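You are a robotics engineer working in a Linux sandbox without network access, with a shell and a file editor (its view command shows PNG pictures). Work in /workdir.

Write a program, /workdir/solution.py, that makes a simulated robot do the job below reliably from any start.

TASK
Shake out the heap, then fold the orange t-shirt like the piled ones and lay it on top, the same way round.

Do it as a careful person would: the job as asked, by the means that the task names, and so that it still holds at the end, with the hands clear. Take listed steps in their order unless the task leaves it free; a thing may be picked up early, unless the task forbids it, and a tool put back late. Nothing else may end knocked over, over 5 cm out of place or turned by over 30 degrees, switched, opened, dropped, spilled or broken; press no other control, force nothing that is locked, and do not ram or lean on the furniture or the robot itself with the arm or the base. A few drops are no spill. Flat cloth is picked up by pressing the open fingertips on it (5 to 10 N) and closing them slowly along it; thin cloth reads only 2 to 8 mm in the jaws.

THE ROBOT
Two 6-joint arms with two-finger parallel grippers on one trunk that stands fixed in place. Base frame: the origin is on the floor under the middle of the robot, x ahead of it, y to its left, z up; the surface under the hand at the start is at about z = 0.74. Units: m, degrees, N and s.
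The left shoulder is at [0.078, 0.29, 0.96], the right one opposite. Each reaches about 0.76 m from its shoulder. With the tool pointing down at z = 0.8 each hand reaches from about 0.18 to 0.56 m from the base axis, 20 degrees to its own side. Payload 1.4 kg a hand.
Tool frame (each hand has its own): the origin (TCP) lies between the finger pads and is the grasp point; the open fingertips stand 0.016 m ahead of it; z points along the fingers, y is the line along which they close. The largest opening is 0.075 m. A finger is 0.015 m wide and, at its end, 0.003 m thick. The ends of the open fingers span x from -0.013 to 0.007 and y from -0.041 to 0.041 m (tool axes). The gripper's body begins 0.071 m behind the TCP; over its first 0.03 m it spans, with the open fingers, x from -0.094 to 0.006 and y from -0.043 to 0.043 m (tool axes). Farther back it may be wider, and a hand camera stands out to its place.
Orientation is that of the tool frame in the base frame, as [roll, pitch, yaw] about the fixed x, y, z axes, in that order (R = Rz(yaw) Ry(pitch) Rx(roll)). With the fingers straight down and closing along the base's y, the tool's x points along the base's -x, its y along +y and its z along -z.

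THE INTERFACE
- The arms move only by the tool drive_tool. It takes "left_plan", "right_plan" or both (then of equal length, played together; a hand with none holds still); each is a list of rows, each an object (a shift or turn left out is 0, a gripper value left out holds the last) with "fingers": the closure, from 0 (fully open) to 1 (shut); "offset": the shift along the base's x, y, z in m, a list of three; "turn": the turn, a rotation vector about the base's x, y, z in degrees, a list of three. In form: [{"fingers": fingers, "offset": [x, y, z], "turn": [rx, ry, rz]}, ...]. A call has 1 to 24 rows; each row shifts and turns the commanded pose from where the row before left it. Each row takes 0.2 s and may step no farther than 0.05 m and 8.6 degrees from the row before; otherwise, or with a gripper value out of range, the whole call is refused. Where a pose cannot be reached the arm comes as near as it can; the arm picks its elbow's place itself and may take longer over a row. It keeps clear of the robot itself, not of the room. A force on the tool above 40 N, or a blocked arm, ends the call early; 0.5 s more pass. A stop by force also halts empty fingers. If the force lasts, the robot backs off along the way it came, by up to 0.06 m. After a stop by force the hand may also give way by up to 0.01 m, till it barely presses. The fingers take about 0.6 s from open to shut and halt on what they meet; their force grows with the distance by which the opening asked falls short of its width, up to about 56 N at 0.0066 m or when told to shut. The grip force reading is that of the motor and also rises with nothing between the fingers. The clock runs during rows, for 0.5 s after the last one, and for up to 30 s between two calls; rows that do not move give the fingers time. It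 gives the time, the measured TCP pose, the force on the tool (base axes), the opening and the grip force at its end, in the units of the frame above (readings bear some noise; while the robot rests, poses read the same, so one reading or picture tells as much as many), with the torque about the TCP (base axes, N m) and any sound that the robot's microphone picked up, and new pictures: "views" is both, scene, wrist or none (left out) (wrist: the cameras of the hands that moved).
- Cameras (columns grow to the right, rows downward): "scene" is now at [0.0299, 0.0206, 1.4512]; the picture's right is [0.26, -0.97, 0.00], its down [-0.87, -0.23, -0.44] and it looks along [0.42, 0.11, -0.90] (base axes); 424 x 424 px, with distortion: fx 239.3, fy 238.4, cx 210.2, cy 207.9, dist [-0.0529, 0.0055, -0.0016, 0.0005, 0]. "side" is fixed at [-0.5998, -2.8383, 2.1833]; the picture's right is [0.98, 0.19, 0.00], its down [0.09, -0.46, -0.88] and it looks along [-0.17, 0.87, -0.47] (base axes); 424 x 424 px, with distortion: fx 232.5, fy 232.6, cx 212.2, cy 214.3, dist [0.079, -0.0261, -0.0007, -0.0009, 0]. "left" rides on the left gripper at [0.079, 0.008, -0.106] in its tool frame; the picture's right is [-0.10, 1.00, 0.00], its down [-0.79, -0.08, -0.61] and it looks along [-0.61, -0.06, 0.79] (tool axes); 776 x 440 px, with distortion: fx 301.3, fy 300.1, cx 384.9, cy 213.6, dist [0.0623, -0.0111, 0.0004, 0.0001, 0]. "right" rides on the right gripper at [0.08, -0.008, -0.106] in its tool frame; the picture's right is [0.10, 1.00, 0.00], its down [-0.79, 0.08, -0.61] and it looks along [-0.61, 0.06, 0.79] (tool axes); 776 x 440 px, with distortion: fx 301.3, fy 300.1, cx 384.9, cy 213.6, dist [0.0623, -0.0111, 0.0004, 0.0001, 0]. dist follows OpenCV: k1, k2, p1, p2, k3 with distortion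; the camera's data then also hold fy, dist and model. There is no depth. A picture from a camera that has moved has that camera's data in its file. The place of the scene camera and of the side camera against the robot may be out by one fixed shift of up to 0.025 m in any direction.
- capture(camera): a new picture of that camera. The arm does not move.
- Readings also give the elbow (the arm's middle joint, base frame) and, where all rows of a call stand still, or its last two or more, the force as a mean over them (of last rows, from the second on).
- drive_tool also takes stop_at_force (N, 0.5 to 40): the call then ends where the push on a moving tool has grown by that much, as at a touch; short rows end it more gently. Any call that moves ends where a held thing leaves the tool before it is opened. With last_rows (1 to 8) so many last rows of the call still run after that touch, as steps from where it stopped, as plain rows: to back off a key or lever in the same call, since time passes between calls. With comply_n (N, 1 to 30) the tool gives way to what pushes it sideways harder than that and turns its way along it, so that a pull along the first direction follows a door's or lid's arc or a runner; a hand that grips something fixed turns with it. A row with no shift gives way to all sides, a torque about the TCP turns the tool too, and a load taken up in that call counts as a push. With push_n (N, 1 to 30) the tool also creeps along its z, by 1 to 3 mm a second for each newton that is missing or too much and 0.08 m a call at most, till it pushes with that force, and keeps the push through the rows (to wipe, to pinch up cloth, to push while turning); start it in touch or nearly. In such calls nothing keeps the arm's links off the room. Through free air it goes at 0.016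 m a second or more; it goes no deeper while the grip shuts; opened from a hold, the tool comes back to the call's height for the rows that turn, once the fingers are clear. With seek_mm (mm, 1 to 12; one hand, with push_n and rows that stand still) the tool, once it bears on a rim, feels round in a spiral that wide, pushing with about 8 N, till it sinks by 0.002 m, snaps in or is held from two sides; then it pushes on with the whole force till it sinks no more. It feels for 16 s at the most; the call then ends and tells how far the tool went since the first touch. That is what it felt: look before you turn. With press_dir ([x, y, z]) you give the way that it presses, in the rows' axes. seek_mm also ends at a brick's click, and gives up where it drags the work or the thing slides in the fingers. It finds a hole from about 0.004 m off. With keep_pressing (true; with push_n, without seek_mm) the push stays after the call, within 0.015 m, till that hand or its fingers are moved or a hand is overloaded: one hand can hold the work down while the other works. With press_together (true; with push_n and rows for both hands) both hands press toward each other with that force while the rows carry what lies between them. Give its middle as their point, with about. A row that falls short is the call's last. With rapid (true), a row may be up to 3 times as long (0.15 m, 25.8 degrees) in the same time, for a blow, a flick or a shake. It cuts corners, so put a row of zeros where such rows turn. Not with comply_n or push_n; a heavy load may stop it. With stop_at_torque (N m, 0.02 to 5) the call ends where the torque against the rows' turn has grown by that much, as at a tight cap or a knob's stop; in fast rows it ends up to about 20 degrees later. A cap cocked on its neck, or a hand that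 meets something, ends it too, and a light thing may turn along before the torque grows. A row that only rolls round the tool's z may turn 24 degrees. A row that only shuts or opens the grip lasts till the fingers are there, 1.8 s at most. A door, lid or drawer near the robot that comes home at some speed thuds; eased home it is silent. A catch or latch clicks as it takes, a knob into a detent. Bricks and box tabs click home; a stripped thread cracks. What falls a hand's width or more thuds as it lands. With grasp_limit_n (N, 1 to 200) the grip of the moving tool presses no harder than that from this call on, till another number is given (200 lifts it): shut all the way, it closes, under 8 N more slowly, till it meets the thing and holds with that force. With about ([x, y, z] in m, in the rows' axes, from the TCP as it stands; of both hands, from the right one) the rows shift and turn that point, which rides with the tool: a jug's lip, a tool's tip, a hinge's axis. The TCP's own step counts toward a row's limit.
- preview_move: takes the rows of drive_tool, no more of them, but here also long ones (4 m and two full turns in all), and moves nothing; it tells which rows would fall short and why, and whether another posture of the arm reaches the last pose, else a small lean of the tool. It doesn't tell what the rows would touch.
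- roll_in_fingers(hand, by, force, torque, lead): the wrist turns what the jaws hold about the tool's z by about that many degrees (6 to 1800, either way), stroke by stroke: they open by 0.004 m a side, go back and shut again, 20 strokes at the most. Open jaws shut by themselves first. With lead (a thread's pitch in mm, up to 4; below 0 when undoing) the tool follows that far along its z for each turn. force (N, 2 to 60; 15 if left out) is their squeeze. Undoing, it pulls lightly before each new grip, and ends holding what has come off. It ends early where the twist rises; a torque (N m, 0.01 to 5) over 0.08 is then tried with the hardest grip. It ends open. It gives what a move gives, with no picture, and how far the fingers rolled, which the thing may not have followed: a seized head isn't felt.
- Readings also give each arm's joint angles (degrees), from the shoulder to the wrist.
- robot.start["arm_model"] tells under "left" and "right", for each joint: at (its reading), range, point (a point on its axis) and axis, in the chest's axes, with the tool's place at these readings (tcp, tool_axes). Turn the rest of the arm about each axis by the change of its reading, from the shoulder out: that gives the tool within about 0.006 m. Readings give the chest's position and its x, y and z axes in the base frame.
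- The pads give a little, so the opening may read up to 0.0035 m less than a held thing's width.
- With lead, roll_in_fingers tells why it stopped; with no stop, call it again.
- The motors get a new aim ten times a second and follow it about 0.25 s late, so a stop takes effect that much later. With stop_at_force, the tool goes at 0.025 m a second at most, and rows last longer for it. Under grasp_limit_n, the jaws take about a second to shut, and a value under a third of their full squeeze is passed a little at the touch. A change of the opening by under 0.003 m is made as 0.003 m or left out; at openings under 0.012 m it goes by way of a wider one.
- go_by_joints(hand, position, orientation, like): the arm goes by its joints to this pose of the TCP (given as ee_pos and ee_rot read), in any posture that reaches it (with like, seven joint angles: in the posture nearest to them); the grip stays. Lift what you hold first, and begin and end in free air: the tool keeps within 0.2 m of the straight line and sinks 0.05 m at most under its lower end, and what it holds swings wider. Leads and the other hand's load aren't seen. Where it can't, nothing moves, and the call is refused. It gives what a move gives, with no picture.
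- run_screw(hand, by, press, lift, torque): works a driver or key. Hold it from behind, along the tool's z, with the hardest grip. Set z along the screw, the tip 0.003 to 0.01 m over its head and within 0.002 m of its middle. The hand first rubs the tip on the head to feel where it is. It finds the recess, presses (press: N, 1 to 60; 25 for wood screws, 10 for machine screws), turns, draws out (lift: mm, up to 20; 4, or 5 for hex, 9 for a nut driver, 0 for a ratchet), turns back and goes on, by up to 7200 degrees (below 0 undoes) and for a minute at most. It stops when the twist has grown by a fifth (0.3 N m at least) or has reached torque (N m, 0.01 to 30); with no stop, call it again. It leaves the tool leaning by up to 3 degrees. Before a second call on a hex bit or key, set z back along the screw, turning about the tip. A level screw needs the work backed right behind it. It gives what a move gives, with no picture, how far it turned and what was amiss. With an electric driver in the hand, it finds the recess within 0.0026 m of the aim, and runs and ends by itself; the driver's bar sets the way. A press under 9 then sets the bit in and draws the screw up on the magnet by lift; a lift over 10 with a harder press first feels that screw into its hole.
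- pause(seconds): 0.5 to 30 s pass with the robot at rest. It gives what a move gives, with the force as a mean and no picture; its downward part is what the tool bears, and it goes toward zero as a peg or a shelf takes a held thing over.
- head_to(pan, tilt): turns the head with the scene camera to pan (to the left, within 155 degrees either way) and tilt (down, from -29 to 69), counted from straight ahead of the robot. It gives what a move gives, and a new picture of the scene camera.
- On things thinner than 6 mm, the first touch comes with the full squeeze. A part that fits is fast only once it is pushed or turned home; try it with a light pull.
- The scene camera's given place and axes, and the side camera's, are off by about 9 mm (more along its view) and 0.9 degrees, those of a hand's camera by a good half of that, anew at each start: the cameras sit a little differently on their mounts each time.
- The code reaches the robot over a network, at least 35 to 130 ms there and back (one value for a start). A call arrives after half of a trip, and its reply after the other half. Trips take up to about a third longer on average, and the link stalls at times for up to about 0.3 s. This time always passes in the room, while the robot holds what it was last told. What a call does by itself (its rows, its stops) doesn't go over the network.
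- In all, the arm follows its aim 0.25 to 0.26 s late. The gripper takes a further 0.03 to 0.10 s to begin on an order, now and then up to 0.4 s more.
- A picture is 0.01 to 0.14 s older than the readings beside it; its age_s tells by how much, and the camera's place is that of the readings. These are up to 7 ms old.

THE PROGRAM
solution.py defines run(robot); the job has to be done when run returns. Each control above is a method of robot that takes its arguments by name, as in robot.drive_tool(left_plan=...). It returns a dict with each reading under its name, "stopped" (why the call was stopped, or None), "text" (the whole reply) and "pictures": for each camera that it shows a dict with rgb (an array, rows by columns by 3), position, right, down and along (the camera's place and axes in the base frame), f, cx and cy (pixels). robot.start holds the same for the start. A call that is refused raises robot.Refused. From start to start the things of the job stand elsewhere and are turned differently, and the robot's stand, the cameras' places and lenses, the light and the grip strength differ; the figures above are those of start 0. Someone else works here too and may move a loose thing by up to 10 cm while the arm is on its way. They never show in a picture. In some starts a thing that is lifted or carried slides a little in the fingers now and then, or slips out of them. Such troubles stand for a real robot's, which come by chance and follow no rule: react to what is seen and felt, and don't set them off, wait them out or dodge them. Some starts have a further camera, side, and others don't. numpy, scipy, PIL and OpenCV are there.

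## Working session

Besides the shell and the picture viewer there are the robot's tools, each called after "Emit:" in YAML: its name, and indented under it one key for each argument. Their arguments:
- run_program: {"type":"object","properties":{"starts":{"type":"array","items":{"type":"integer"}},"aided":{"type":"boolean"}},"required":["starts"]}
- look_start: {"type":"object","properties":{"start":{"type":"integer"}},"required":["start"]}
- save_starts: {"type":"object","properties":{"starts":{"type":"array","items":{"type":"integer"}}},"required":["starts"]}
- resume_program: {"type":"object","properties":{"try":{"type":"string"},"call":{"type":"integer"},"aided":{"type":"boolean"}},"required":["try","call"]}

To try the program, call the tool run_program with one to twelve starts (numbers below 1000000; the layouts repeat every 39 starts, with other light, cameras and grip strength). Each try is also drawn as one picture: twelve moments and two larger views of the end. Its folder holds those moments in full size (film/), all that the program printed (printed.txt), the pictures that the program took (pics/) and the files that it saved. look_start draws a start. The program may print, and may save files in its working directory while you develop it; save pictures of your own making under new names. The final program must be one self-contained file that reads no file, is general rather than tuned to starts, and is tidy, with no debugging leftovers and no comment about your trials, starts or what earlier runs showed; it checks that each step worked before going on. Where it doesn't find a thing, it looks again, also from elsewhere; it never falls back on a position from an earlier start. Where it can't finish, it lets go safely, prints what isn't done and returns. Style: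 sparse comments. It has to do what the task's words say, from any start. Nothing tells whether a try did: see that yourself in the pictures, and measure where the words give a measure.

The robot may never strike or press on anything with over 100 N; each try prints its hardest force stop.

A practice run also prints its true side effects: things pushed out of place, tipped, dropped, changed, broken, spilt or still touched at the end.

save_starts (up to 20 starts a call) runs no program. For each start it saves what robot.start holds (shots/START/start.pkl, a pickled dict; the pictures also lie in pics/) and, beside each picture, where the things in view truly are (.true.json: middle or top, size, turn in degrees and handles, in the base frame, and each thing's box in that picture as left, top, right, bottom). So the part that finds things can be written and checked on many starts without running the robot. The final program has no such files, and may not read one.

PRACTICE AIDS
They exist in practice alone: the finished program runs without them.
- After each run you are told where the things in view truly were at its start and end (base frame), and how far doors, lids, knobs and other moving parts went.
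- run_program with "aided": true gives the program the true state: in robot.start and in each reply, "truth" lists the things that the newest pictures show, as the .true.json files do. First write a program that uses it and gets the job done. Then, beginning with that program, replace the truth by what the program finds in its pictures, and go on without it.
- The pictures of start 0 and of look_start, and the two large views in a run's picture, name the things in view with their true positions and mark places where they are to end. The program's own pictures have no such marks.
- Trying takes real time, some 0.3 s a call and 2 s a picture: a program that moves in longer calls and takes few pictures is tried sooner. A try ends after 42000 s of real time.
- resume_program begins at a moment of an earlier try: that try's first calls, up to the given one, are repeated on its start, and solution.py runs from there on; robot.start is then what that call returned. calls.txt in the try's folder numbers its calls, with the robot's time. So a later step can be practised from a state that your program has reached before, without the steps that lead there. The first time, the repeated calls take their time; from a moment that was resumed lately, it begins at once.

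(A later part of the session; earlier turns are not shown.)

```bash
cd /workdir && cat dev/p3_see.py && cat dev/p4_job.py && cat dev/dbg.py dev/v.py dev/mk.sh
```

```text
# ---------------------------------------------------------------- sight

def outline(corners, z, step=.005):
    """Points along a closed line of (along, across) corners, and the normals on its left."""
    points, normals = [], []
    for a, b in zip(corners, np.roll(corners, -1, 0)):
        length = np.linalg.norm(b - a)
        count = max(1, int(length / step))
        points += [[*(a + (b - a) * (i + .5) / count), z] for i in range(count)]
        normals += [vec(a[1] - b[1], b[0] - a[0], 0) / length] * count
    return np.array(points), np.array(normals)


def joined(*outlines):
    return tuple(np.vstack(parts) for parts in zip(*outlines))


# The shirt's frame has its origin in the star on the chest.
HEM, NECK, COLLAR = -.219, .125, .141
HALF = [(HEM, .135), (-.015, .135), (-.03, .169), (.045, .216), (.103, .113), (.13, .056), (.141, .047),
        (.129, .025)]
SHIRT = np.array(HALF + [(NECK, 0)] + [(a, -b) for a, b in HALF[::-1]])
STAR = np.array([unit(36 * i)[:2] * (.016 if i % 2 else .04) for i in range(10)])
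FOLDED = np.array([(-.083, .062), (-.072, .068), (-.022, .077), (.048, .079), (.066, .075), (.079, .054),
                   (.089, .048), (.083, .03), (.079, 0), (.081, -.02), (.088, -.037), (.078, -.043),
                   (.075, -.062), (.066, -.073), (.05, -.079), (-.064, -.075), (-.077, -.066),
                   (-.083, -.04), (-.087, 0)])
FLAT_EDGES = joined(outline(SHIRT, TABLE + .004), outline(STAR, TABLE + .007))
CHEST_EDGES = joined([part[outline(SHIRT, 0)[0][:, 0] > .1] for part in outline(SHIRT, TABLE + .008)],
                     outline(STAR, TABLE + .018))
BODY_EDGES = [part[[along > -.17 and abs(across) < .136 for along, across, _ in outline(SHIRT, 0)[0]]]
              for part in outline(SHIRT, TABLE + .004)]
PILE_EDGES = outline(FOLDED, PILE_TOP - .01)
ORANGE, TEAL = 1, -1
CELL = .002
GRID = np.stack(np.meshgrid(np.arange(.13, .75, CELL), np.arange(-.64, .6, CELL), [0.], indexing='ij'),
                -1)[:, :, 0]


class View:
    """A picture with its camera."""

    def __init__(self, picture):
        self.position = np.array(picture['position'], float)
        self.axes = np.array([picture[key] for key in ('right', 'down', 'along')], float).T
        self.focal = vec(picture['f'], picture.get('fy', picture['f']))
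        self.centre = vec(picture['cx'], picture['cy'])
        self.lens = picture.get('dist', np.zeros(5))
        self.rgb = cv2.GaussianBlur(picture['rgb'].astype(np.float32), (0, 0), .6) + 3

    def moved(self, change, pivot):
        view, rotation = copy.copy(self), turn(change[3:])
        view.position = pivot + rotation @ (self.position - pivot) + change[:3]
        view.axes = rotation @ self.axes
        return view

    def project(self, points):
        seen = (points - self.position) @ self.axes
        x, y = np.moveaxis(seen[..., :2] / np.maximum(seen[..., 2:], 1e-3), -1, 0)
        k1, k2, p1, p2 = self.lens[:4]
        r = np.minimum(x * x + y * y, 3)
        gain = 1 + k1 * r + k2 * r * r
        return self.centre + self.focal * np.stack([x * gain + 2 * p1 * x * y + p2 * (r + 2 * x * x),
                                                    y * gain + 2 * p2 * x * y + p1 * (r + 2 * y * y)], -1)

    def sample(self, points):
        pixels = self.project(points).astype(np.float32)
        return cv2.remap(self.rgb, pixels, None, cv2.INTER_LINEAR, borderValue=(np.nan,) * 3)

    def cover(self, colour, z):
        """Over GRID at height z: 1 where the colour shows, -1 where another does, 0 where unseen."""
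        rgb = self.sample(GRID + UP * z)
        hue = np.log(rgb[..., 0] / rgb[..., 1])
        return np.nan_to_num(np.sign(hue - .22 if colour == ORANGE else -.37 - hue))

    def edges(self, colour, points, normals, reach):
        """Where the colour ends along each normal: which were found, their pixels, the pixel normals."""
        offsets = np.linspace(-reach, reach, 41)
        rgb = self.sample(points[:, None] + normals[:, None] * offsets[:, None])
        hue = colour * np.log(rgb[..., 0] / rgb[..., 1])
        level = np.where(hue > (.22 if colour == ORANGE else .37), 1, 0)
        width = int(np.clip(.05 / reach, 2, 8))
        crossing = (level[:, :-2 * width] > level[:, 2 * width:]) & np.isfinite(hue[:, 2 * width:])
        chroma = colour * (rgb[..., 0] - rgb[..., 1])
        drop = np.where(crossing, np.nan_to_num(chroma[:, :-2 * width] - chroma[:, 2 * width:]), 0)
        middle = offsets[width:-width]
        best = middle[(drop * (1 - .5 * np.abs(middle) / reach)).argmax(1)]
        weight = np.maximum(drop, 0) ** 2 * (np.abs(middle - best[:, None]) < .004)
        found = drop.max(1) > 12
        spots = points + normals * ((weight @ middle) / (weight.sum(1) + 1e-9))[:, None]
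        pixels = self.project(spots)
        tangent = self.project(spots + np.cross(UP, normals) * 1e-3) - pixels
        return found, pixels[found], (tangent[:, ::-1] * vec(1, -1) / np.sqrt(dot(tangent, tangent)))[found]


def hand_view(picture, tip, attitude, opening):
    """A hand's view, set right on its mount by the fingertips that it shows, with the fingers blanked."""
    view = View(picture)
    ends = tip + np.outer([-1, 1], attitude[:, 1] * (opening / 2 + .0025)) + attitude[:, 0] * .004
    seen = []
    for column, row in view.project(ends).round().astype(int):
        patch = view.rgb[row - 45:row + 45, column - 35:column + 35]
        behind, finger = patch[:8].reshape(-1, 3), patch[-8:].reshape(-1, 3)
        finger = finger[np.argsort(finger.sum(1))[:100]].mean(0)
        behind = np.median(behind, 0)
        dark = biggest((patch - (behind + finger) / 2) @ (behind - finger) < 0)
        top = dark.any(1).argmax()
        seen.append([column - 35 + np.nonzero(dark[top:top + 3])[1].mean(), row - 45 + top] if top
                    else [np.nan] * 2)
    if np.isfinite(seen).all():
        def misfit(x):
            return np.r_[(view.moved(np.r_[x * .005, 0, 0, 0], tip).project(ends) - seen).ravel(), x]
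        fit = least_squares(misfit, np.zeros(3))
        if fit.cost < 15:
            view = view.moved(np.r_[fit.x * .005, 0, 0, 0], tip)
    (left, row), (right, _) = view.project(ends)
    rows, columns = np.indices(view.rgb.shape[:2])
    view.rgb[rows > row - 14 + .8 * np.maximum(np.maximum(left - 15 - columns, columns - right - 15), 0)] = np.nan
    return view


def biggest(mask):
    count, labels, stats, _ = cv2.connectedComponentsWithStats(mask.astype(np.uint8), connectivity=4)
    return labels == 1 + stats[1:, 4].argmax() if count > 1 else mask


def drawn(corners, frame):
    cells = (frame.world(np.c_[corners, np.zeros(len(corners))]) - GRID[0, 0])[:, 1::-1] / CELL
    mask = np.zeros(GRID.shape[:2], np.uint8)
    return cv2.fillPoly(mask, [np.round(cells * 16).astype(np.int32)], 1, shift=4) > 0


def overlap(a, b):
    return (a & b).sum() / max((a | b).sum(), 1)


def adjust(views, things, reaches=(.02, .012, .008, .006)):
    """Fits cameras and things to the edges seen.

    views: (view, pivot, spread of its six errors); things: (colour, edges, frame).
    """
    def state(x):
        cameras, places = x[:6 * len(views)].reshape(-1, 6), x[6 * len(views):].reshape(-1, 3)
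        return ([view.moved(c * spread, pivot) for (view, pivot, spread), c in zip(views, cameras)],
                [frame.moved(*(p * vec(.03, .03, 10))) for (_, _, frame), p in zip(things, places)])

    def misfit(x):
        cameras, frames = state(x)
        return np.concatenate([x] + [
            dot(cameras[i].project(frames[j].world(things[j][1][0][found])) - pixels, normals)[:, 0]
            * 200 / cameras[i].rgb.shape[1] for i, j, (found, pixels, normals) in matches])

    x = np.zeros(6 * len(views) + 3 * len(things))
    for reach in reaches:
        cameras, frames = state(x)
        matches = [(i, j, camera.edges(colour, frames[j].world(points), normals @ frames[j].axes, reach))
                   for i, camera in enumerate(cameras) for j, (colour, (points, normals), _) in enumerate(things)]
        x = least_squares(misfit, x, loss='soft_l1', xtol=1e-3, max_nfev=12).x
    return state(x)


def locate(view, colour, edges, frame):
    return adjust([(view, view.position, np.zeros(6))], [(colour, edges, frame)])[1][0]


def best_turn(mask, corners, middle):
    angle = max(range(-180, 180, 4), key=lambda a: overlap(mask, drawn(corners, Frame(*middle[:2], a))))
    return Frame(*middle[:2], angle)


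def find_pile(view):
    top = biggest(view.cover(TEAL, PILE_TOP - .01) > 0)
    if not .018 < top.sum() * CELL ** 2 < .032:
        return None
    rough = best_turn(top, FOLDED, GRID[top].mean(0))
    fits = [locate(view, TEAL, PILE_EDGES, rough.moved(angle=angle)) for angle in (0, 90, 180, -90)]
    pile = max(fits, key=lambda frame: overlap(top, drawn(FOLDED, frame)))
    return Frame(pile.x, pile.y, (pile.angle + 180) % 360 - 180)


class Shirt:
    """What a view shows of the shirt on the table."""

    def __init__(self, view):
        self.view = view
        cloth = biggest(view.cover(ORANGE, TABLE + .007) > 0)
        self.mask = binary_fill_holes(cloth)
        self.area = self.mask.sum() * CELL ** 2
        star = biggest(self.mask & ~cloth)
        self.star = GRID[star].mean(0) if .0009 < star.sum() * CELL ** 2 < .003 else None

    def spread(self):
        """Its frame if it lies open with the front up."""
        if self.star is None:
            return None
        frame = locate(self.view, ORANGE, FLAT_EDGES, best_turn(self.mask, SHIRT, self.star))
        return frame if overlap(self.mask, drawn(SHIRT, frame)) > .75 else None

    def face_down(self):
        """Its frame, with the first axis toward the hem, if it lies open."""
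        middle = GRID[self.mask].mean(0)
        frame = best_turn(self.mask, SHIRT + (.034, 0), middle).moved(.034)
        frame = locate(self.view, ORANGE, BODY_EDGES, frame)
        return Frame(frame.x, frame.y, frame.angle % 360 - 180)

    def cuff(self, frame, side):
        """A place just inside the outer end of a sleeve."""
        cells = frame.local(GRID[distance_transform_edt(self.mask) * CELL > .016])
        return cells[np.argsort(side * cells[:, 1] - .3 * cells[:, 0])[-10:]].mean(0)[:2]

    def reach(self, frame, across, sign):
        """How far the cloth goes toward the collar (sign 1) or the hem (sign -1) on that line."""
        cells = frame.local(GRID[self.mask])
        along = cells[np.abs(cells[:, 1] - across) < .008, 0] * sign
        return sign * np.percentile(along, 99.5) if len(along) else 0.

    def halved(self):
        """Its frame and the place of the fold on its first axis, if it lies in half with the chest up."""
        if self.star is None or not .03 < self.area < .065:
            return None
        rough = best_turn(self.mask, np.c_[np.maximum(SHIRT[:, 0], -.05), np.clip(SHIRT[:, 1], -.17, .17)], self.star)
        frame = locate(self.view, ORANGE, CHEST_EDGES, rough)
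        across = np.linspace(-.09, .09, 7)
        slope, fold = np.polyfit(across, [self.reach(frame, a, -1) for a in across], 1)
        return frame, fold, slope

    def box(self, angle, top):
        """The middle of the folded shirt, turned nearly by angle, with its half length and half width."""
        cells = GRID[binary_fill_holes(self.view.cover(ORANGE, top) > 0) & self.mask]
        frame = Frame(*cells.mean(0)[:2], angle)
        for _ in range(3):
            local = frame.local(cells)
            stations = np.linspace(*np.percentile(local[:, 0], [12, 85]), 9)
            sides = np.array([np.percentile(local[np.abs(local[:, 0] - a) < .006, 1], [0, 100]) for a in stations])
            slope, across = np.polyfit(stations, sides.mean(1), 1)
            ends = np.percentile(local[np.abs(local[:, 1]) < .06, 0], [.3, 99.7])
            frame = frame.moved(ends.mean(), across, np.degrees(slope))
        return frame, np.ptp(ends) / 2, np.diff(sides).mean() / 2


def offset_between(scene, hand, colour, z):
    """How far the hand's view puts a thing from where the scene's view does."""
    a, b = (view.cover(colour, z).astype(np.float32) for view in (scene, hand))
    score = cv2.matchTemplate(a, b[35:-35, 35:-35], cv2.TM_CCORR)
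    return vec(*(35 - np.array(np.unravel_index(score.argmax(), score.shape))) * CELL, 0)


# ---------------------------------------------------------------- the job

FLOOR = TABLE + .002
GAZES = ((-8, 62), (-22, 58), (8, 58))
TRAY_HALF_WIDTH = .115
P = dict(hem_in=.016, hem_open=.042, hem_end=-15, tilt=60, depth=.032, clasp=.028, nose=18, roll=35, hem_to=.05, sleeve=.174,
         shoulder=.1, over=.16, pitch=-45)


def opposed(frame, z, half, lean, pitch=0):
    """Hands leaning in from the two sides, closing along the shirt; pitch swings the fingers ahead."""
    both = turn([0, 0, frame.angle]) @ turn([0, -pitch, 0])
    return {hand: (frame(0, SIDE[hand] * half, z), both @ facing(-90 * SIDE[hand], lean)) for hand in HANDS}


def flanking(frame, z, half, tilt, pitch=0):
    """Hands tilted in from the two sides, one finger over the other."""
    both = turn([0, 0, frame.angle]) @ turn([0, -pitch, 0])
    return {hand: (frame(0, SIDE[hand] * half, z), both @ facing(0, 0, -SIDE[hand] * tilt)) for hand in HANDS}


def arch(start, end):
    """Poses on a flat arch from one to the other."""
    return [{hand: (tip + (end[hand][0] - tip) * (1 - np.cos(np.pi * share)) / 2
                    + UP * .4 * np.linalg.norm(end[hand][0] - tip) * np.sin(np.pi * share),
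                    turn(turn_between(attitude, end[hand][1]) * share) @ attitude)
             for hand, (tip, attitude) in start.items()} for share in np.linspace(0, 1, 7)[1:]]


def reaching(hand, tip):
    """The attitude in which that hand most easily gets to a place on the table."""
    way = tip[:2] - vec(.06, .3 * SIDE[hand])
    heading = np.degrees(np.arctan2(way[1], way[0]))
    return facing(heading * np.interp(np.linalg.norm(way), (.5, .65), (.3, 1)),
                  np.interp(np.linalg.norm(way), (.3, .5, .7), (0, 15, 48)))


class Job:
    def __init__(self, robot):
        self.robot, self.arms = robot, Arms(robot)
        self.gaze, self.camera_shift, self.camera_turn = None, np.zeros(3), np.eye(3)
        self.scene = self.shirt = self.pile = None

    def view(self, reading):
        view = View(reading['pictures']['scene'])
        view.position, view.axes = view.position + self.camera_shift, view.axes @ self.camera_turn
        return view

    def see(self, scene):
        self.scene, self.shirt, self.pile = scene, Shirt(scene), find_pile(scene)
        return self.pile is not None and self.shirt.area > .005

    def look(self):
        self.arms.park()
        for gaze in GAZES:
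            reading = (self.robot.capture(camera='scene') if gaze == self.gaze
                       else self.robot.head_to(pan=gaze[0], tilt=gaze[1]))
            self.gaze = gaze
            if self.see(self.view(reading)):
                return
        raise Failed('the shirt and the pile are not both in sight')

    def calibrate(self):
        """Sets the head's camera right by what the hands' cameras see from close by."""
        arms, scene, shirt = self.arms, self.scene, self.shirt.spread()
        arms.travel(arrange({'left': (shirt(-.02, 0, .79), facing(shirt.angle, -10)),
                             'right': (self.pile(0, 0, .83), facing(self.pile.angle, -10))}),
                    rest=1, views='wrist')
        views = [(hand_view(arms.reading['pictures'][hand], *arms.pose(hand), arms.reading[hand + '_finger_gap']),
                  arms.pose(hand)[0], vec(.004, .004, .004, 3, 3, 3)) for hand in HANDS]
        rough = scene.moved(np.r_[offset_between(scene, views[0][0], ORANGE, TABLE + .005), 0, 0, 0], scene.position)
        self.see(rough)
        cameras, _ = adjust([(rough, rough.position, vec(.02, .02, .02, .7, .7, .7))] + views,
                            [(ORANGE, FLAT_EDGES, self.shirt.spread()), (TEAL, PILE_EDGES, self.pile)],
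                            (.025, .02, .012, .008, .006))
        self.camera_shift = cameras[0].position - scene.position
        self.camera_turn = scene.axes.T @ cameras[0].axes
        self.see(cameras[0])
        arms.go(arrange(shifted(arms.aim, UP * .07)))

    def carry(self, *wishes, **options):
        self.arms.carry(*[arrange(wish, pile=self.pile) for wish in wishes], **options)

    def take(self, wish, opening=.045):
        poses = arrange(wish, level=True, pile=self.pile)
        self.arms.travel(arrange(shifted(parted(poses, .025), UP * .1), pile=self.pile))
        for _ in range(3):
            if self.arms.pinch(poses, opening):
                return poses
            self.arms.let_go()
        raise Failed('the fingers got no hold of the shirt')

    def shake_out(self, shirt):
        """Lifts the shirt by its hem, shakes it and lays it face down with the collar toward the robot."""
        grip = shirt.moved(HEM + P['hem_in'])
        rim = self.pile(.41 - self.pile.x, TRAY_HALF_WIDTH)[1]
        place = Frame(.38, np.clip(rim + .21, .02, .15), 10)

        def holding(frame, height, pitch):
            return opposed(frame, FLOOR + height, .11, 18, pitch)

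        held = self.take(holding(grip, 0, 0), opening=P['hem_open'])
        self.carry(shifted(held, UP * .08 + shirt.axes[0] * .01), holding(grip.moved(.12), .26, 20),
                   holding(place.moved(-.06), .4, 30), speed=.2)
        high = arrange(holding(place.moved(-.06), .42, 30))
        low = shifted(high, -UP * .045)
        self.arms.play([high, low] * 3 + [low] * 2, rapid=True)
        self.carry(holding(place.moved(-.14), .37, 30), speed=.12)
        self.carry(*[holding(place.moved(along), height, pitch) for along, height, pitch in (
            (-.13, .33, 30), (-.055, .26, 25), (.06, .155, 15), (.15, .07, 5), (.2, .014, P['hem_end']))], speed=.15)
        self.arms.let_go()
        return place

    def fold_side(self, back, side, cuff, hem):
        """Lays one side over the back, the left hand at its hem and the right one at its sleeve."""
        starts = back(hem - .02, side * .118, FLOOR), back(*cuff, FLOOR)
        ends = (back(hem - .02, side * P['hem_to'], FLOOR + .018),
                back(cuff[0], side * (P['sleeve'] - max(abs(cuff[1]), .178)), FLOOR + .018))
        held = self.take({hand: (tip, reaching(hand, tip)) for hand, tip in zip(HANDS, starts)}, opening=.04)
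        roll = turn(back.axes[0] * side * P['roll'])
        laid = arrange({hand: (tip, roll @ held[hand][1]) for hand, tip in zip(HANDS, ends)})
        self.carry(shifted(held, UP * .015), *arch(held, laid), speed=.1)
        self.arms.let_go()

    def fold_over(self, back, half):
        """Carries the shoulders over on to the hem."""
        grip, half = back.moved(-P['shoulder']), half - .022
        held = self.take(opposed(grip, FLOOR + .003, half, 32), opening=.042)
        laid = arrange(opposed(back.moved(P['over']), FLOOR + .022, half + .003, 47, P['pitch']))
        self.carry(shifted(held, UP * .02), *arch(held, laid), speed=.12)
        self.arms.let_go()
        return back.moved(.13)

    def stack(self, packet, half):
        """Takes the folded shirt by its two side edges and sets it on the pile."""
        arms, along, nose = self.arms, P['clasp'], P['nose']
        grip, place = packet.moved(along), self.pile.moved(along)
        inner = arrange(flanking(grip, FLOOR + .015, half - .035, P['tilt']), pile=self.pile)
        poses = shifted(parted(inner, .047), -UP * .015)
        arms.travel(arrange(shifted(parted(poses, .02), UP * .12), pile=self.pile))
        if not arms.clasp(poses, .05, P['depth']):
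            raise Failed('the fingers got no hold of the folded shirt')
        half += .016 - P['depth']
        self.carry(flanking(grip, .8, half, P['tilt'], nose), flanking(grip, .92, half, 50, nose), speed=.1)
        self.carry(*[flanking(grip.toward(place, share), .92, half, 50, nose) for share in (.25, .5, .75, 1)], speed=.15)
        self.carry(flanking(place.moved(.012), .85, half, 50, nose), flanking(place.moved(.008), .825, half, 50, nose * .7),
                   flanking(place, PILE_TOP + .008, half, 50), speed=.05)
        arms.unclasp()

    def do(self):
        self.look()
        self.calibrate()
        self.shake_out(self.shirt.spread())
        self.look()
        back = self.shirt.face_down()
        for side in (-1, 1):
            self.fold_side(back, side, self.shirt.cuff(back, side), self.shirt.reach(back, side * .11, 1))
            self.look()
        strip, length, half = self.shirt.box(back.angle, TABLE + .015)
        place = self.fold_over(strip.moved(COLLAR - length), min(half, .085))
        self.look()
        packet, length, half = self.shirt.box(place.angle, TABLE + .025)
        self.stack(packet, half)
        self.arms.park()


def run(robot):
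    Job(robot).do()


# ================================================================ development only
import os, time, traceback, pickle
START = int(os.getcwd().split('start')[-1].split('_')[0]) if 'start' in os.getcwd() else 0
LOG = open('log.txt', 'w')
def log(*a): print(*a, file=LOG, flush=True)
def truth_frames(T):
    o = [t for t in T if 'orange' in t['name']]; p = [t for t in T if 'teal' in t['name']]
    return (o[0] if o else None), (Frame(*p[0]['centre'][:2], p[0]['yaw'] + 90) if p else None)
def fs(f): return 'None' if f is None else '(%.3f %.3f %.1f)' % (f.x, f.y, f.angle)
class Spy:
    def __init__(s, robot): s.robot = robot; s.start = robot.start; s.Refused = robot.Refused; s.t0 = time.time(); s.job = None; s.n = 0; s.T = robot.start.get('truth')
    def __getattr__(s, name):
        def call(**k):
            fr = [f.name for f in traceback.extract_stack()[:-1] if f.name not in ('<module>', 'run', 'run0', 'play', 'go', '<listcomp>', 'see')]
            fr = fr[fr.index('do') + 1:] if 'do' in fr else fr[-3:]
            tag = '>'.join(fr)
            if name == 'drive_tool' and 'views' not in k:
                for key, v in SPY_VIEWS.items():
                    if tag.startswith(key[0]) and key[1] in tag: k['views'] = v
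            r = getattr(s.robot, name)(**k); s.n += 1
            line = '%03d %-28s t=%.0f/%.0f' % (s.n, tag, r.get('time', 0), time.time() - s.t0)
            if name == 'drive_tool':
                for h in HANDS:
                    if h + '_plan' in k:
                        R = Rotation.from_euler('xyz', r[h + '_ee_rot'], degrees=True).as_matrix(); p = np.array(r[h + '_ee_pos']) + TIP * R[:, 2]
                        line += ' | %s %s e%s F%s g%.4f' % (h[0], p.round(3), ((p - s.job.arms.aim[h][0]) * 1e3).round().astype(int), np.round(r.get(h + '_mean force', r[h + '_force'])).astype(int), r[h + '_finger_gap'])
            log(line)
            if r.get('stopped') or 'short by' in r.get('text', ''):
                t = [l for l in r['text'].split('\n') if 'short by' in l or 'stopped in' in l]; log('   !!', t); print('!!', s.n, tag, str(t)[:160])
            if r.get('truth') and r.get('pictures'):
                s.T = r['truth']; o, p = truth_frames(s.T)
                if o: log('      T', 'c',  o['centre'], 'top', o['top_z'], 'open', o['lies_open'], 'neck', o['neck'], 'own', o['own_corners'], 'pile', fs(p), 'corners', o['corners'])
            return r
        return call
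SPY_VIEWS = {('fold_over', 'let_go'): 'wrist', ('stack', 'carry'): 'both', ('stack', 'clasp'): 'wrist'}
see0 = Job.see
def see(self, scene):
    ok = see0(self, scene); pickle.dump(scene, open('see%03d.pkl' % self.robot.n, 'wb'), protocol=4) if 0 else np.savez_compressed('see%03d.npz' % self.robot.n, rgb=(scene.rgb - 3).round().clip(0, 255).astype(np.uint8), position=scene.position, axes=scene.axes, focal=scene.focal, centre=scene.centre, lens=scene.lens); sh = self.shirt; sp = sh.spread(); hv = None
    msg = 'see: pile %s area %.4f' % (fs(self.pile), sh.area)
    if sp: msg += ' spread %s ov %.3f hem %s' % (fs(sp), overlap(sh.mask, drawn(SHIRT, sp)), [round(float(sh.reach(sp, a, -1)), 3) for a in (.1, 0, -.1)])
    if sh.area < .07: bx = sh.box(15, TABLE + .02); msg += ' box %s %.3f x %.3f' % (fs(bx[0]), 2 * bx[1], 2 * bx[2]); print(msg[msg.index(' box'):])
    if hv: msg += ' halved %s fold %.3f slope %.2f hemtips %s' % (fs(hv[0]), hv[1], hv[2], [round(float(sh.reach(hv[0], a, 1)), 3) for a in (.125, -.125)])
    if self.robot.T:
        o, p = truth_frames(self.robot.T); f = sp or (hv and hv[0])
        if p and self.pile: msg += ' | pile err %s %.1f' % ((p.local(self.pile(0, 0))[:2] * 1e3).round(), self.pile.angle - p.angle)
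        if o and f: msg += ' neck %s open %.2f top %.3f hem %s' % ((f.local(np.array(o['neck']))[:2] * 1e3).round(), o['lies_open'], o['top_z'], (f.local(np.array(o['own_corners'][:2]))[:, :2] * 1e3).round().tolist())
    log('   ', msg)
    return ok
Job.see = see
init0 = Job.__init__
def init(self, robot): init0(self, robot); robot.job = self
Job.__init__ = init
run0 = run
def closeup(spy):
    job = spy.job; p = job.pile
    if spy.T: p = truth_frames(spy.T)[1] or p
    job.arms.travel(arrange({'right': (p(-.05, 0, .92), facing(p.angle, -5))}), views='wrist', openings=[.075])
    job.arms.travel(arrange({'right': (p(-.12, 0, .87), facing(p.angle, 25))}), views='wrist')
    job.arms.park(views='scene')
    pickle.dump((job.camera_shift, job.camera_turn), open('cam.pkl', 'wb'))
    o, p = truth_frames(spy.T or [])
    if o and p: print('END c', (p.local(np.array(o['centre']))[:2] * 1e3).round(), 'top', o['top_z'], 'neck', (p.local(np.array(o['neck']))[:2] * 1e3).round())
def run(robot):
    spy = Spy(robot)
    if 'VARIANTS' in globals(): P.update(VARIANTS[START // 39 % len(VARIANTS)])
    try: run0(spy)
    except Failed as e: print('FAILED', e); return
    closeup(spy)
VARIANTS = [{}, dict(hem_in=.01, shoulder=.114, over=.17, pitch=-55)]
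#!/bin/bash
cd /workdir; cat dev/p1_base.py dev/p2_arm.py dev/p3_see.py dev/p4_job.py > solution.py
[ "$1" = final ] || cat dev/dbg.py $@ >> solution.py
python3 -m py_compile solution.py && wc -l solution.py
```

```bash
cd /workdir && cat dev/sv.py dev/st.py dev/ev.py dev/cl.py; ls runs | tail -30; ls runs/023_start47 runs/023_start47/pics; cat runs/023_start47/log.txt | cut -c1-250
```

```text
# sv.py mode idx cols dirs : calibrated top views; mode t (table) or p (pile)
import sys,glob,re
exec(''.join(open(f'/workdir/dev/{n}.py').read() for n in('p1_base','p2_arm','p3_see')))
def load(f):
    d=np.load(f); v=View.__new__(View)
    for k in d: setattr(v,k,d[k])
    v.rgb=v.rgb.astype(np.float32)+3; return v
def rect(v,fr,z,a,b,s):
    A,B=np.meshgrid(np.arange(a[1],a[0],-s),np.arange(b[1],b[0],-s),indexing='ij')
    px=v.project(fr.world(np.stack([A,B,A*0+z],-1))).astype(np.float32)
    return np.ascontiguousarray(cv2.remap(v.rgb,px,None,cv2.INTER_CUBIC).clip(0,255).astype(np.uint8))
def sheet(ims,cols):
    while len(ims)%cols: ims.append(ims[0]*0)
    cv2.imwrite('/workdir/m.png',np.vstack([np.hstack(ims[i:i+cols]) for i in range(0,len(ims),cols)])[:,:,::-1])
if __name__=='__main__':
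    mode=sys.argv[1]; idx=eval(sys.argv[2]+','); ims=[]
    for d in sys.argv[4:]:
        fs=sorted(glob.glob(d+'/see*.npz'))
        for i in idx:
            f=fs[min(i,len(fs)-1)]; v=load(f)
            im=rect(v,Frame(0,0,0),.746,(.2,.7),(-.16,.38),.0015)
            cv2.putText(im,d.split('start')[-1]+':'+f[-7:-4],(2,12),0,.45,(255,255,0),1); ims.append(im)
    sheet(ims,int(sys.argv[3]))
# st.py dirs : strip, packet on the table (rectified), end close-ups
import sys,glob
sys.path.insert(0,'/workdir/dev'); from sv import *
rows=[]
for d in sys.argv[1:]:
    fs=sorted(glob.glob(d+'/see*.npz')); r=[]
    for f,z in zip(fs[-2:],(.75,.76)):
        v=load(f); sh=Shirt(v); b=sh.box(15,TABLE+.02)[0]
        r.append(rect(v,b,z,(-.19,.19),(-.13,.13),.38/230)[:230,:,::-1])
    rs=sorted(glob.glob(d+'/pics/*_right.png'))
    r.append(cv2.resize(cv2.imread(rs[-2])[10:290,235:535][::-1,::-1],(246,230),interpolation=cv2.INTER_AREA))
    r=np.ascontiguousarray(np.hstack(r)); cv2.putText(r,d.split('start')[-1],(2,14),0,.5,(0,255,255),1); rows.append(r)
while len(rows)%2: rows.append(rows[0]*0)
cv2.imwrite('/workdir/m.png',np.vstack([np.hstack(rows[i:i+2]) for i in range(0,len(rows),2)]))
# ev.py dirs : calibrated end views in the pile frame
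import sys,glob,re,pickle,json
sys.path.insert(0,'/workdir/dev'); from sv import *
import vis
ims=[]
for d in sys.argv[1:]:
    sh,tw=pickle.load(open(d+'/cam.pkl','rb')); v=View(vis.load(sorted(glob.glob(d+'/pics/*_scene.png'))[-1])); v.position=v.position+sh; v.axes=v.axes@tw
    fr=Frame(*map(float,re.findall(r'pile \(([^)]*)\)',''.join(l for l in open(d+'/log.txt') if ' T c' in l))[-1].split()))
    im=rect(v,fr,.825,(-.14,.14),(-.14,.14),.0008)
    for e,c in ((0,(0,255,255)),(.025,(255,0,255))):
        cv2.rectangle(im,(int((.14-.0815-e)/.0008),int((.14-.089-e)/.0008)),(int((.14+.0815+e)/.0008),int((.14+.089+e)/.0008)),c,1)
    cv2.putText(im,d.split('start')[-1],(2,12),0,.45,(255,255,0),1); ims.append(im)
sheet(ims,4 if len(ims)>6 else 3)
import sys,glob,cv2,numpy as np
# cl.py cols dirs : end close-ups
ims=[]; cols=int(sys.argv[1])
for d in sys.argv[2:]:
    fs=sorted(glob.glob(d+'/pics/*_right.png'))
    a=cv2.imread(fs[-2])[10:290,235:535][::-1,::-1].copy(); b=cv2.imread(fs[-1])[60:330,190:600][::-1,::-1]; b=cv2.resize(b,(300,198),interpolation=cv2.INTER_AREA)
    cv2.putText(a,d.split('start')[-1],(2,14),0,.5,(0,255,255),1); ims.append(np.vstack([a,b]))
while len(ims)%cols: ims.append(ims[0]*0)
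cv2.imwrite('/workdir/m.png',np.vstack([np.hstack(ims[i:i+cols]) for i in range(0,len(ims),cols)]))
020_start44
020_start47
020_start5
020_start58
020_start8
020_start83
020_start86
020_start97
021_start19
021_start4
021_start43
021_start58
021_start8
021_start86
022_start0
022_start5
022_start53
022_start58
022_start82
022_start85
022_start86
022_start97
023_start0
023_start12
023_start14
023_start19
023_start43
023_start44
023_start47
023_start52
runs/023_start47:
calls.txt
film
film.png
log.txt
pics
printed.txt
see002.npz
see003.npz
see016.npz
solution.py

runs/023_start47/pics:
000_left.json
000_left.png
000_right.json
000_right.png
000_scene.json
000_scene.png
000_side.json
000_side.png
002_scene.json
002_scene.png
003_left.json
003_left.png
003_right.json
003_right.png
021_scene.json
021_scene.png
001 look>park>travel             t=3/2 | l [0.251 0.519 0.96 ] e[ 1 -1  0] F[2 2 2] g0.0750 | r [ 0.199 -0.58   0.98 ] e[-1  0  0] F[-2  5 -2] g0.0750
002 look                         t=5/3
      T c [0.479, 0.204, 0.742] top 0.749 open 1.0 neck [0.639, 0.223, 0.742] own [[0.283, 0.315, 0.742], [0.315, 0.048, 0.744], [0.592, 0.007, 0.743], [0.541, 0.422, 0.743]] pile None corners [[0.283, 0.315, 0.742], [0.315, 0.048, 0.744], [0.592, 0.
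    see: pile (0.407 -0.184 -5.4) area 0.1048 spread (0.522 0.232 7.5) ov 0.977 hem [-0.219, -0.22, -0.22] neck [115. -24.] open 1.00 top 0.749 hem [[-226.0, 114.0], [-229.0, -155.0]]
003 calibrate>travel             t=8/6 | l [0.503 0.227 0.794] e[ 2 -2  4] F[ 2 -1  0] g0.0750 | r [ 0.406 -0.183  0.832] e[-2  0  2] F[-3  0  0] g0.0750
      T c [0.479, 0.204, 0.742] top 0.749 open 1.0 neck [0.639, 0.223, 0.742] own [[0.283, 0.315, 0.742], [0.315, 0.048, 0.744], [0.592, 0.007, 0.743], [0.541, 0.422, 0.743]] pile (0.404 -0.201 -6.0) corners [[0.283, 0.315, 0.742], [0.315, 0.048, 0.7
    see: pile (0.401 -0.210 -5.4) area 0.1048 spread (0.516 0.206 7.5) ov 0.977 hem [-0.219, -0.22, -0.22] | pile err [-2. -9.] 0.6 neck [125.   1.] open 1.00 top 0.749 hem [[-216.0, 139.0], [-220.0, -130.0]]
    see: pile (0.404 -0.205 -5.4) area 0.1017 spread (0.515 0.207 7.5) ov 0.968 hem [-0.218, -0.219, -0.219] | pile err [ 0. -4.] 0.6 neck [125.  -0.] open 1.00 top 0.749 hem [[-216.0, 137.0], [-219.0, -132.0]]
004 calibrate                    t=10/9 | l [0.503 0.23  0.856] e[ 1  1 -4] F[ 9 -1  2] g0.0750 | r [ 0.406 -0.184  0.895] e[-2  0 -5] F[-3 -1 -2] g0.0750
005 shake_out>take>travel        t=14/11 | l [0.291 0.313 0.842] e[2 0 0] F[ 2 -1  1] g0.0750 | r [0.327 0.044 0.84 ] e[ 1 -2 -2] F[4 2 1] g0.0750
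006 shake_out>take>pinch         t=15/12 | l [0.297 0.289 0.78 ] e[4 0 3] F[0 1 2] g0.0420 | r [0.323 0.071 0.783] e[1 0 6] F[-1 -3  2] g0.0420
007 shake_out>take>pinch>press   t=17/25 | l [0.29  0.289 0.745] e[ 6 -1  8] F[-2  1 12] g0.0418 | r [0.318 0.065 0.744] e[ 6  8 21] F[-2 -2  8] g0.0418
008 shake_out>take>pinch         t=19/53 | l [0.299 0.29  0.744] e[15  0  7] F[-2  0 10] g0.0027 | r [0.327 0.07  0.745] e[15 14 22] F[0 0 8] g0.0024
009 shake_out>carry>carry        t=23/91 | l [0.305 0.216 1.137] e[ 3 -1 -5] F[ 0  2 -4] g0.0027 | r [0.342 0.003 1.135] e[ 2  3 -7] F[4 4 4] g0.0022
010 shake_out                    t=25/110 | l [0.303 0.215 1.116] e[ 1 -1 -1] F[2 0 2] g0.0027 | r [3.380e-01 1.000e-03 1.113e+00] e[-2  1 -4] F[1 3 3] g0.0022
011 shake_out>carry>carry        t=27/119 | l [0.225 0.203 1.109] e[ 2  0 -3] F[ 2  2 -1] g0.0027 | r [ 0.263 -0.011  1.109] e[ 1  3 -3] F[ 2 -2 -2] g0.0022
012 shake_out>carry>carry        t=32/150 | l [0.558 0.261 0.757] e[ 1 -1  1] F[-12   0   0] g0.0026 | r [0.592 0.046 0.76 ] e[-4  1  4] F[-10  -7   1] g0.0022
013 shake_out>let_go             t=32/156 | l [0.558 0.26  0.757] e[ 1 -1  1] F[-5  0  0] g0.0296 | r [0.596 0.047 0.762] e[0 2 6] F[-8 -4  1] g0.0303
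014 shake_out>let_go             t=34/163 | l [0.556 0.295 0.852] e[-1 -3 -7] F[-4  0  0] g0.0296 | r [0.584 0.004 0.84 ] e[ -4  -1 -15] F[-5 -1 -3] g0.0303
015 look>park>travel             t=39/165 | l [0.253 0.519 0.958] e[ 3 -1 -2] F[3 1 0] g0.0296 | r [ 0.204 -0.582  0.978] e[ 4 -2 -2] F[ 2 -3  1] g0.0303
016 look                         t=0/166
      T c [0.428, 0.118, 0.745] top 0.764 open 0.97 neck [0.274, 0.079, 0.745] own [[0.568, 0.276, 0.755], [0.62, 0.049, 0.757], [0.385, -0.086, 0.756], [0.295, 0.284, 0.745]] pile None corners [[0.3, 0.295, 0.744], [0.385, -0.086, 0.756], [0.627, 0.
    see: pile (0.404 -0.205 -5.7) area 0.0925
017 fold_side>take>travel        t=43/169 | l [0.633 0.054 0.846] e[1 3 4] F[ 2 -1  0] g0.0296 | r [ 0.378 -0.089  0.845] e[ 0 -2  3] F[1 1 0] g0.0303
018 fold_side>take>pinch         t=44/169 | l [0.614 0.041 0.786] e[4 1 9] F[-5  1  2] g0.0396 | r [ 0.396 -0.075  0.778] e[-3 -1  1] F[-7 -4  1] g0.0401
019 fold_side>take>pinch>press   t=46/182 | l [0.609 0.042 0.749] e[24 -9 47] F[-5  3  9] g0.0396 | r [ 0.396 -0.077  0.745] e[ 4  3 17] F[-3 -2  8] g0.0401
020 fold_side>take>pinch         t=53/240 | l [0.614 0.04  0.75 ] e[ 29 -12  47] F[ 2 -1  9] g0.0037 | r [ 0.4   -0.076  0.745] e[ 8  4 18] F[-2 -1  8] g0.0082
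021 fold_side>carry>carry        t=57/289 | l [0.588 0.097 0.76 ] e[-4 -8  0] F[-1  0  0] g0.0036 | r [0.356 0.08  0.794] e[  4 -13  34] F[ 0  0 -1] g0.0000
   !! ['stopped in row 14 (right hand): the held thing left the tool; the commanded pose is now the measured one']
```

```bash
cd /workdir && python3 dev/sv.py t 2,3,4,5 4 runs/023_start0 runs/023_start12 runs/023_start14 runs/023_start19 && cp m.png m1.png && python3 dev/sv.py t 2,3,4,5 4 runs/023_start43 runs/023_start44 runs/023_start47 runs/022_start5
```

```text
(no output)
```

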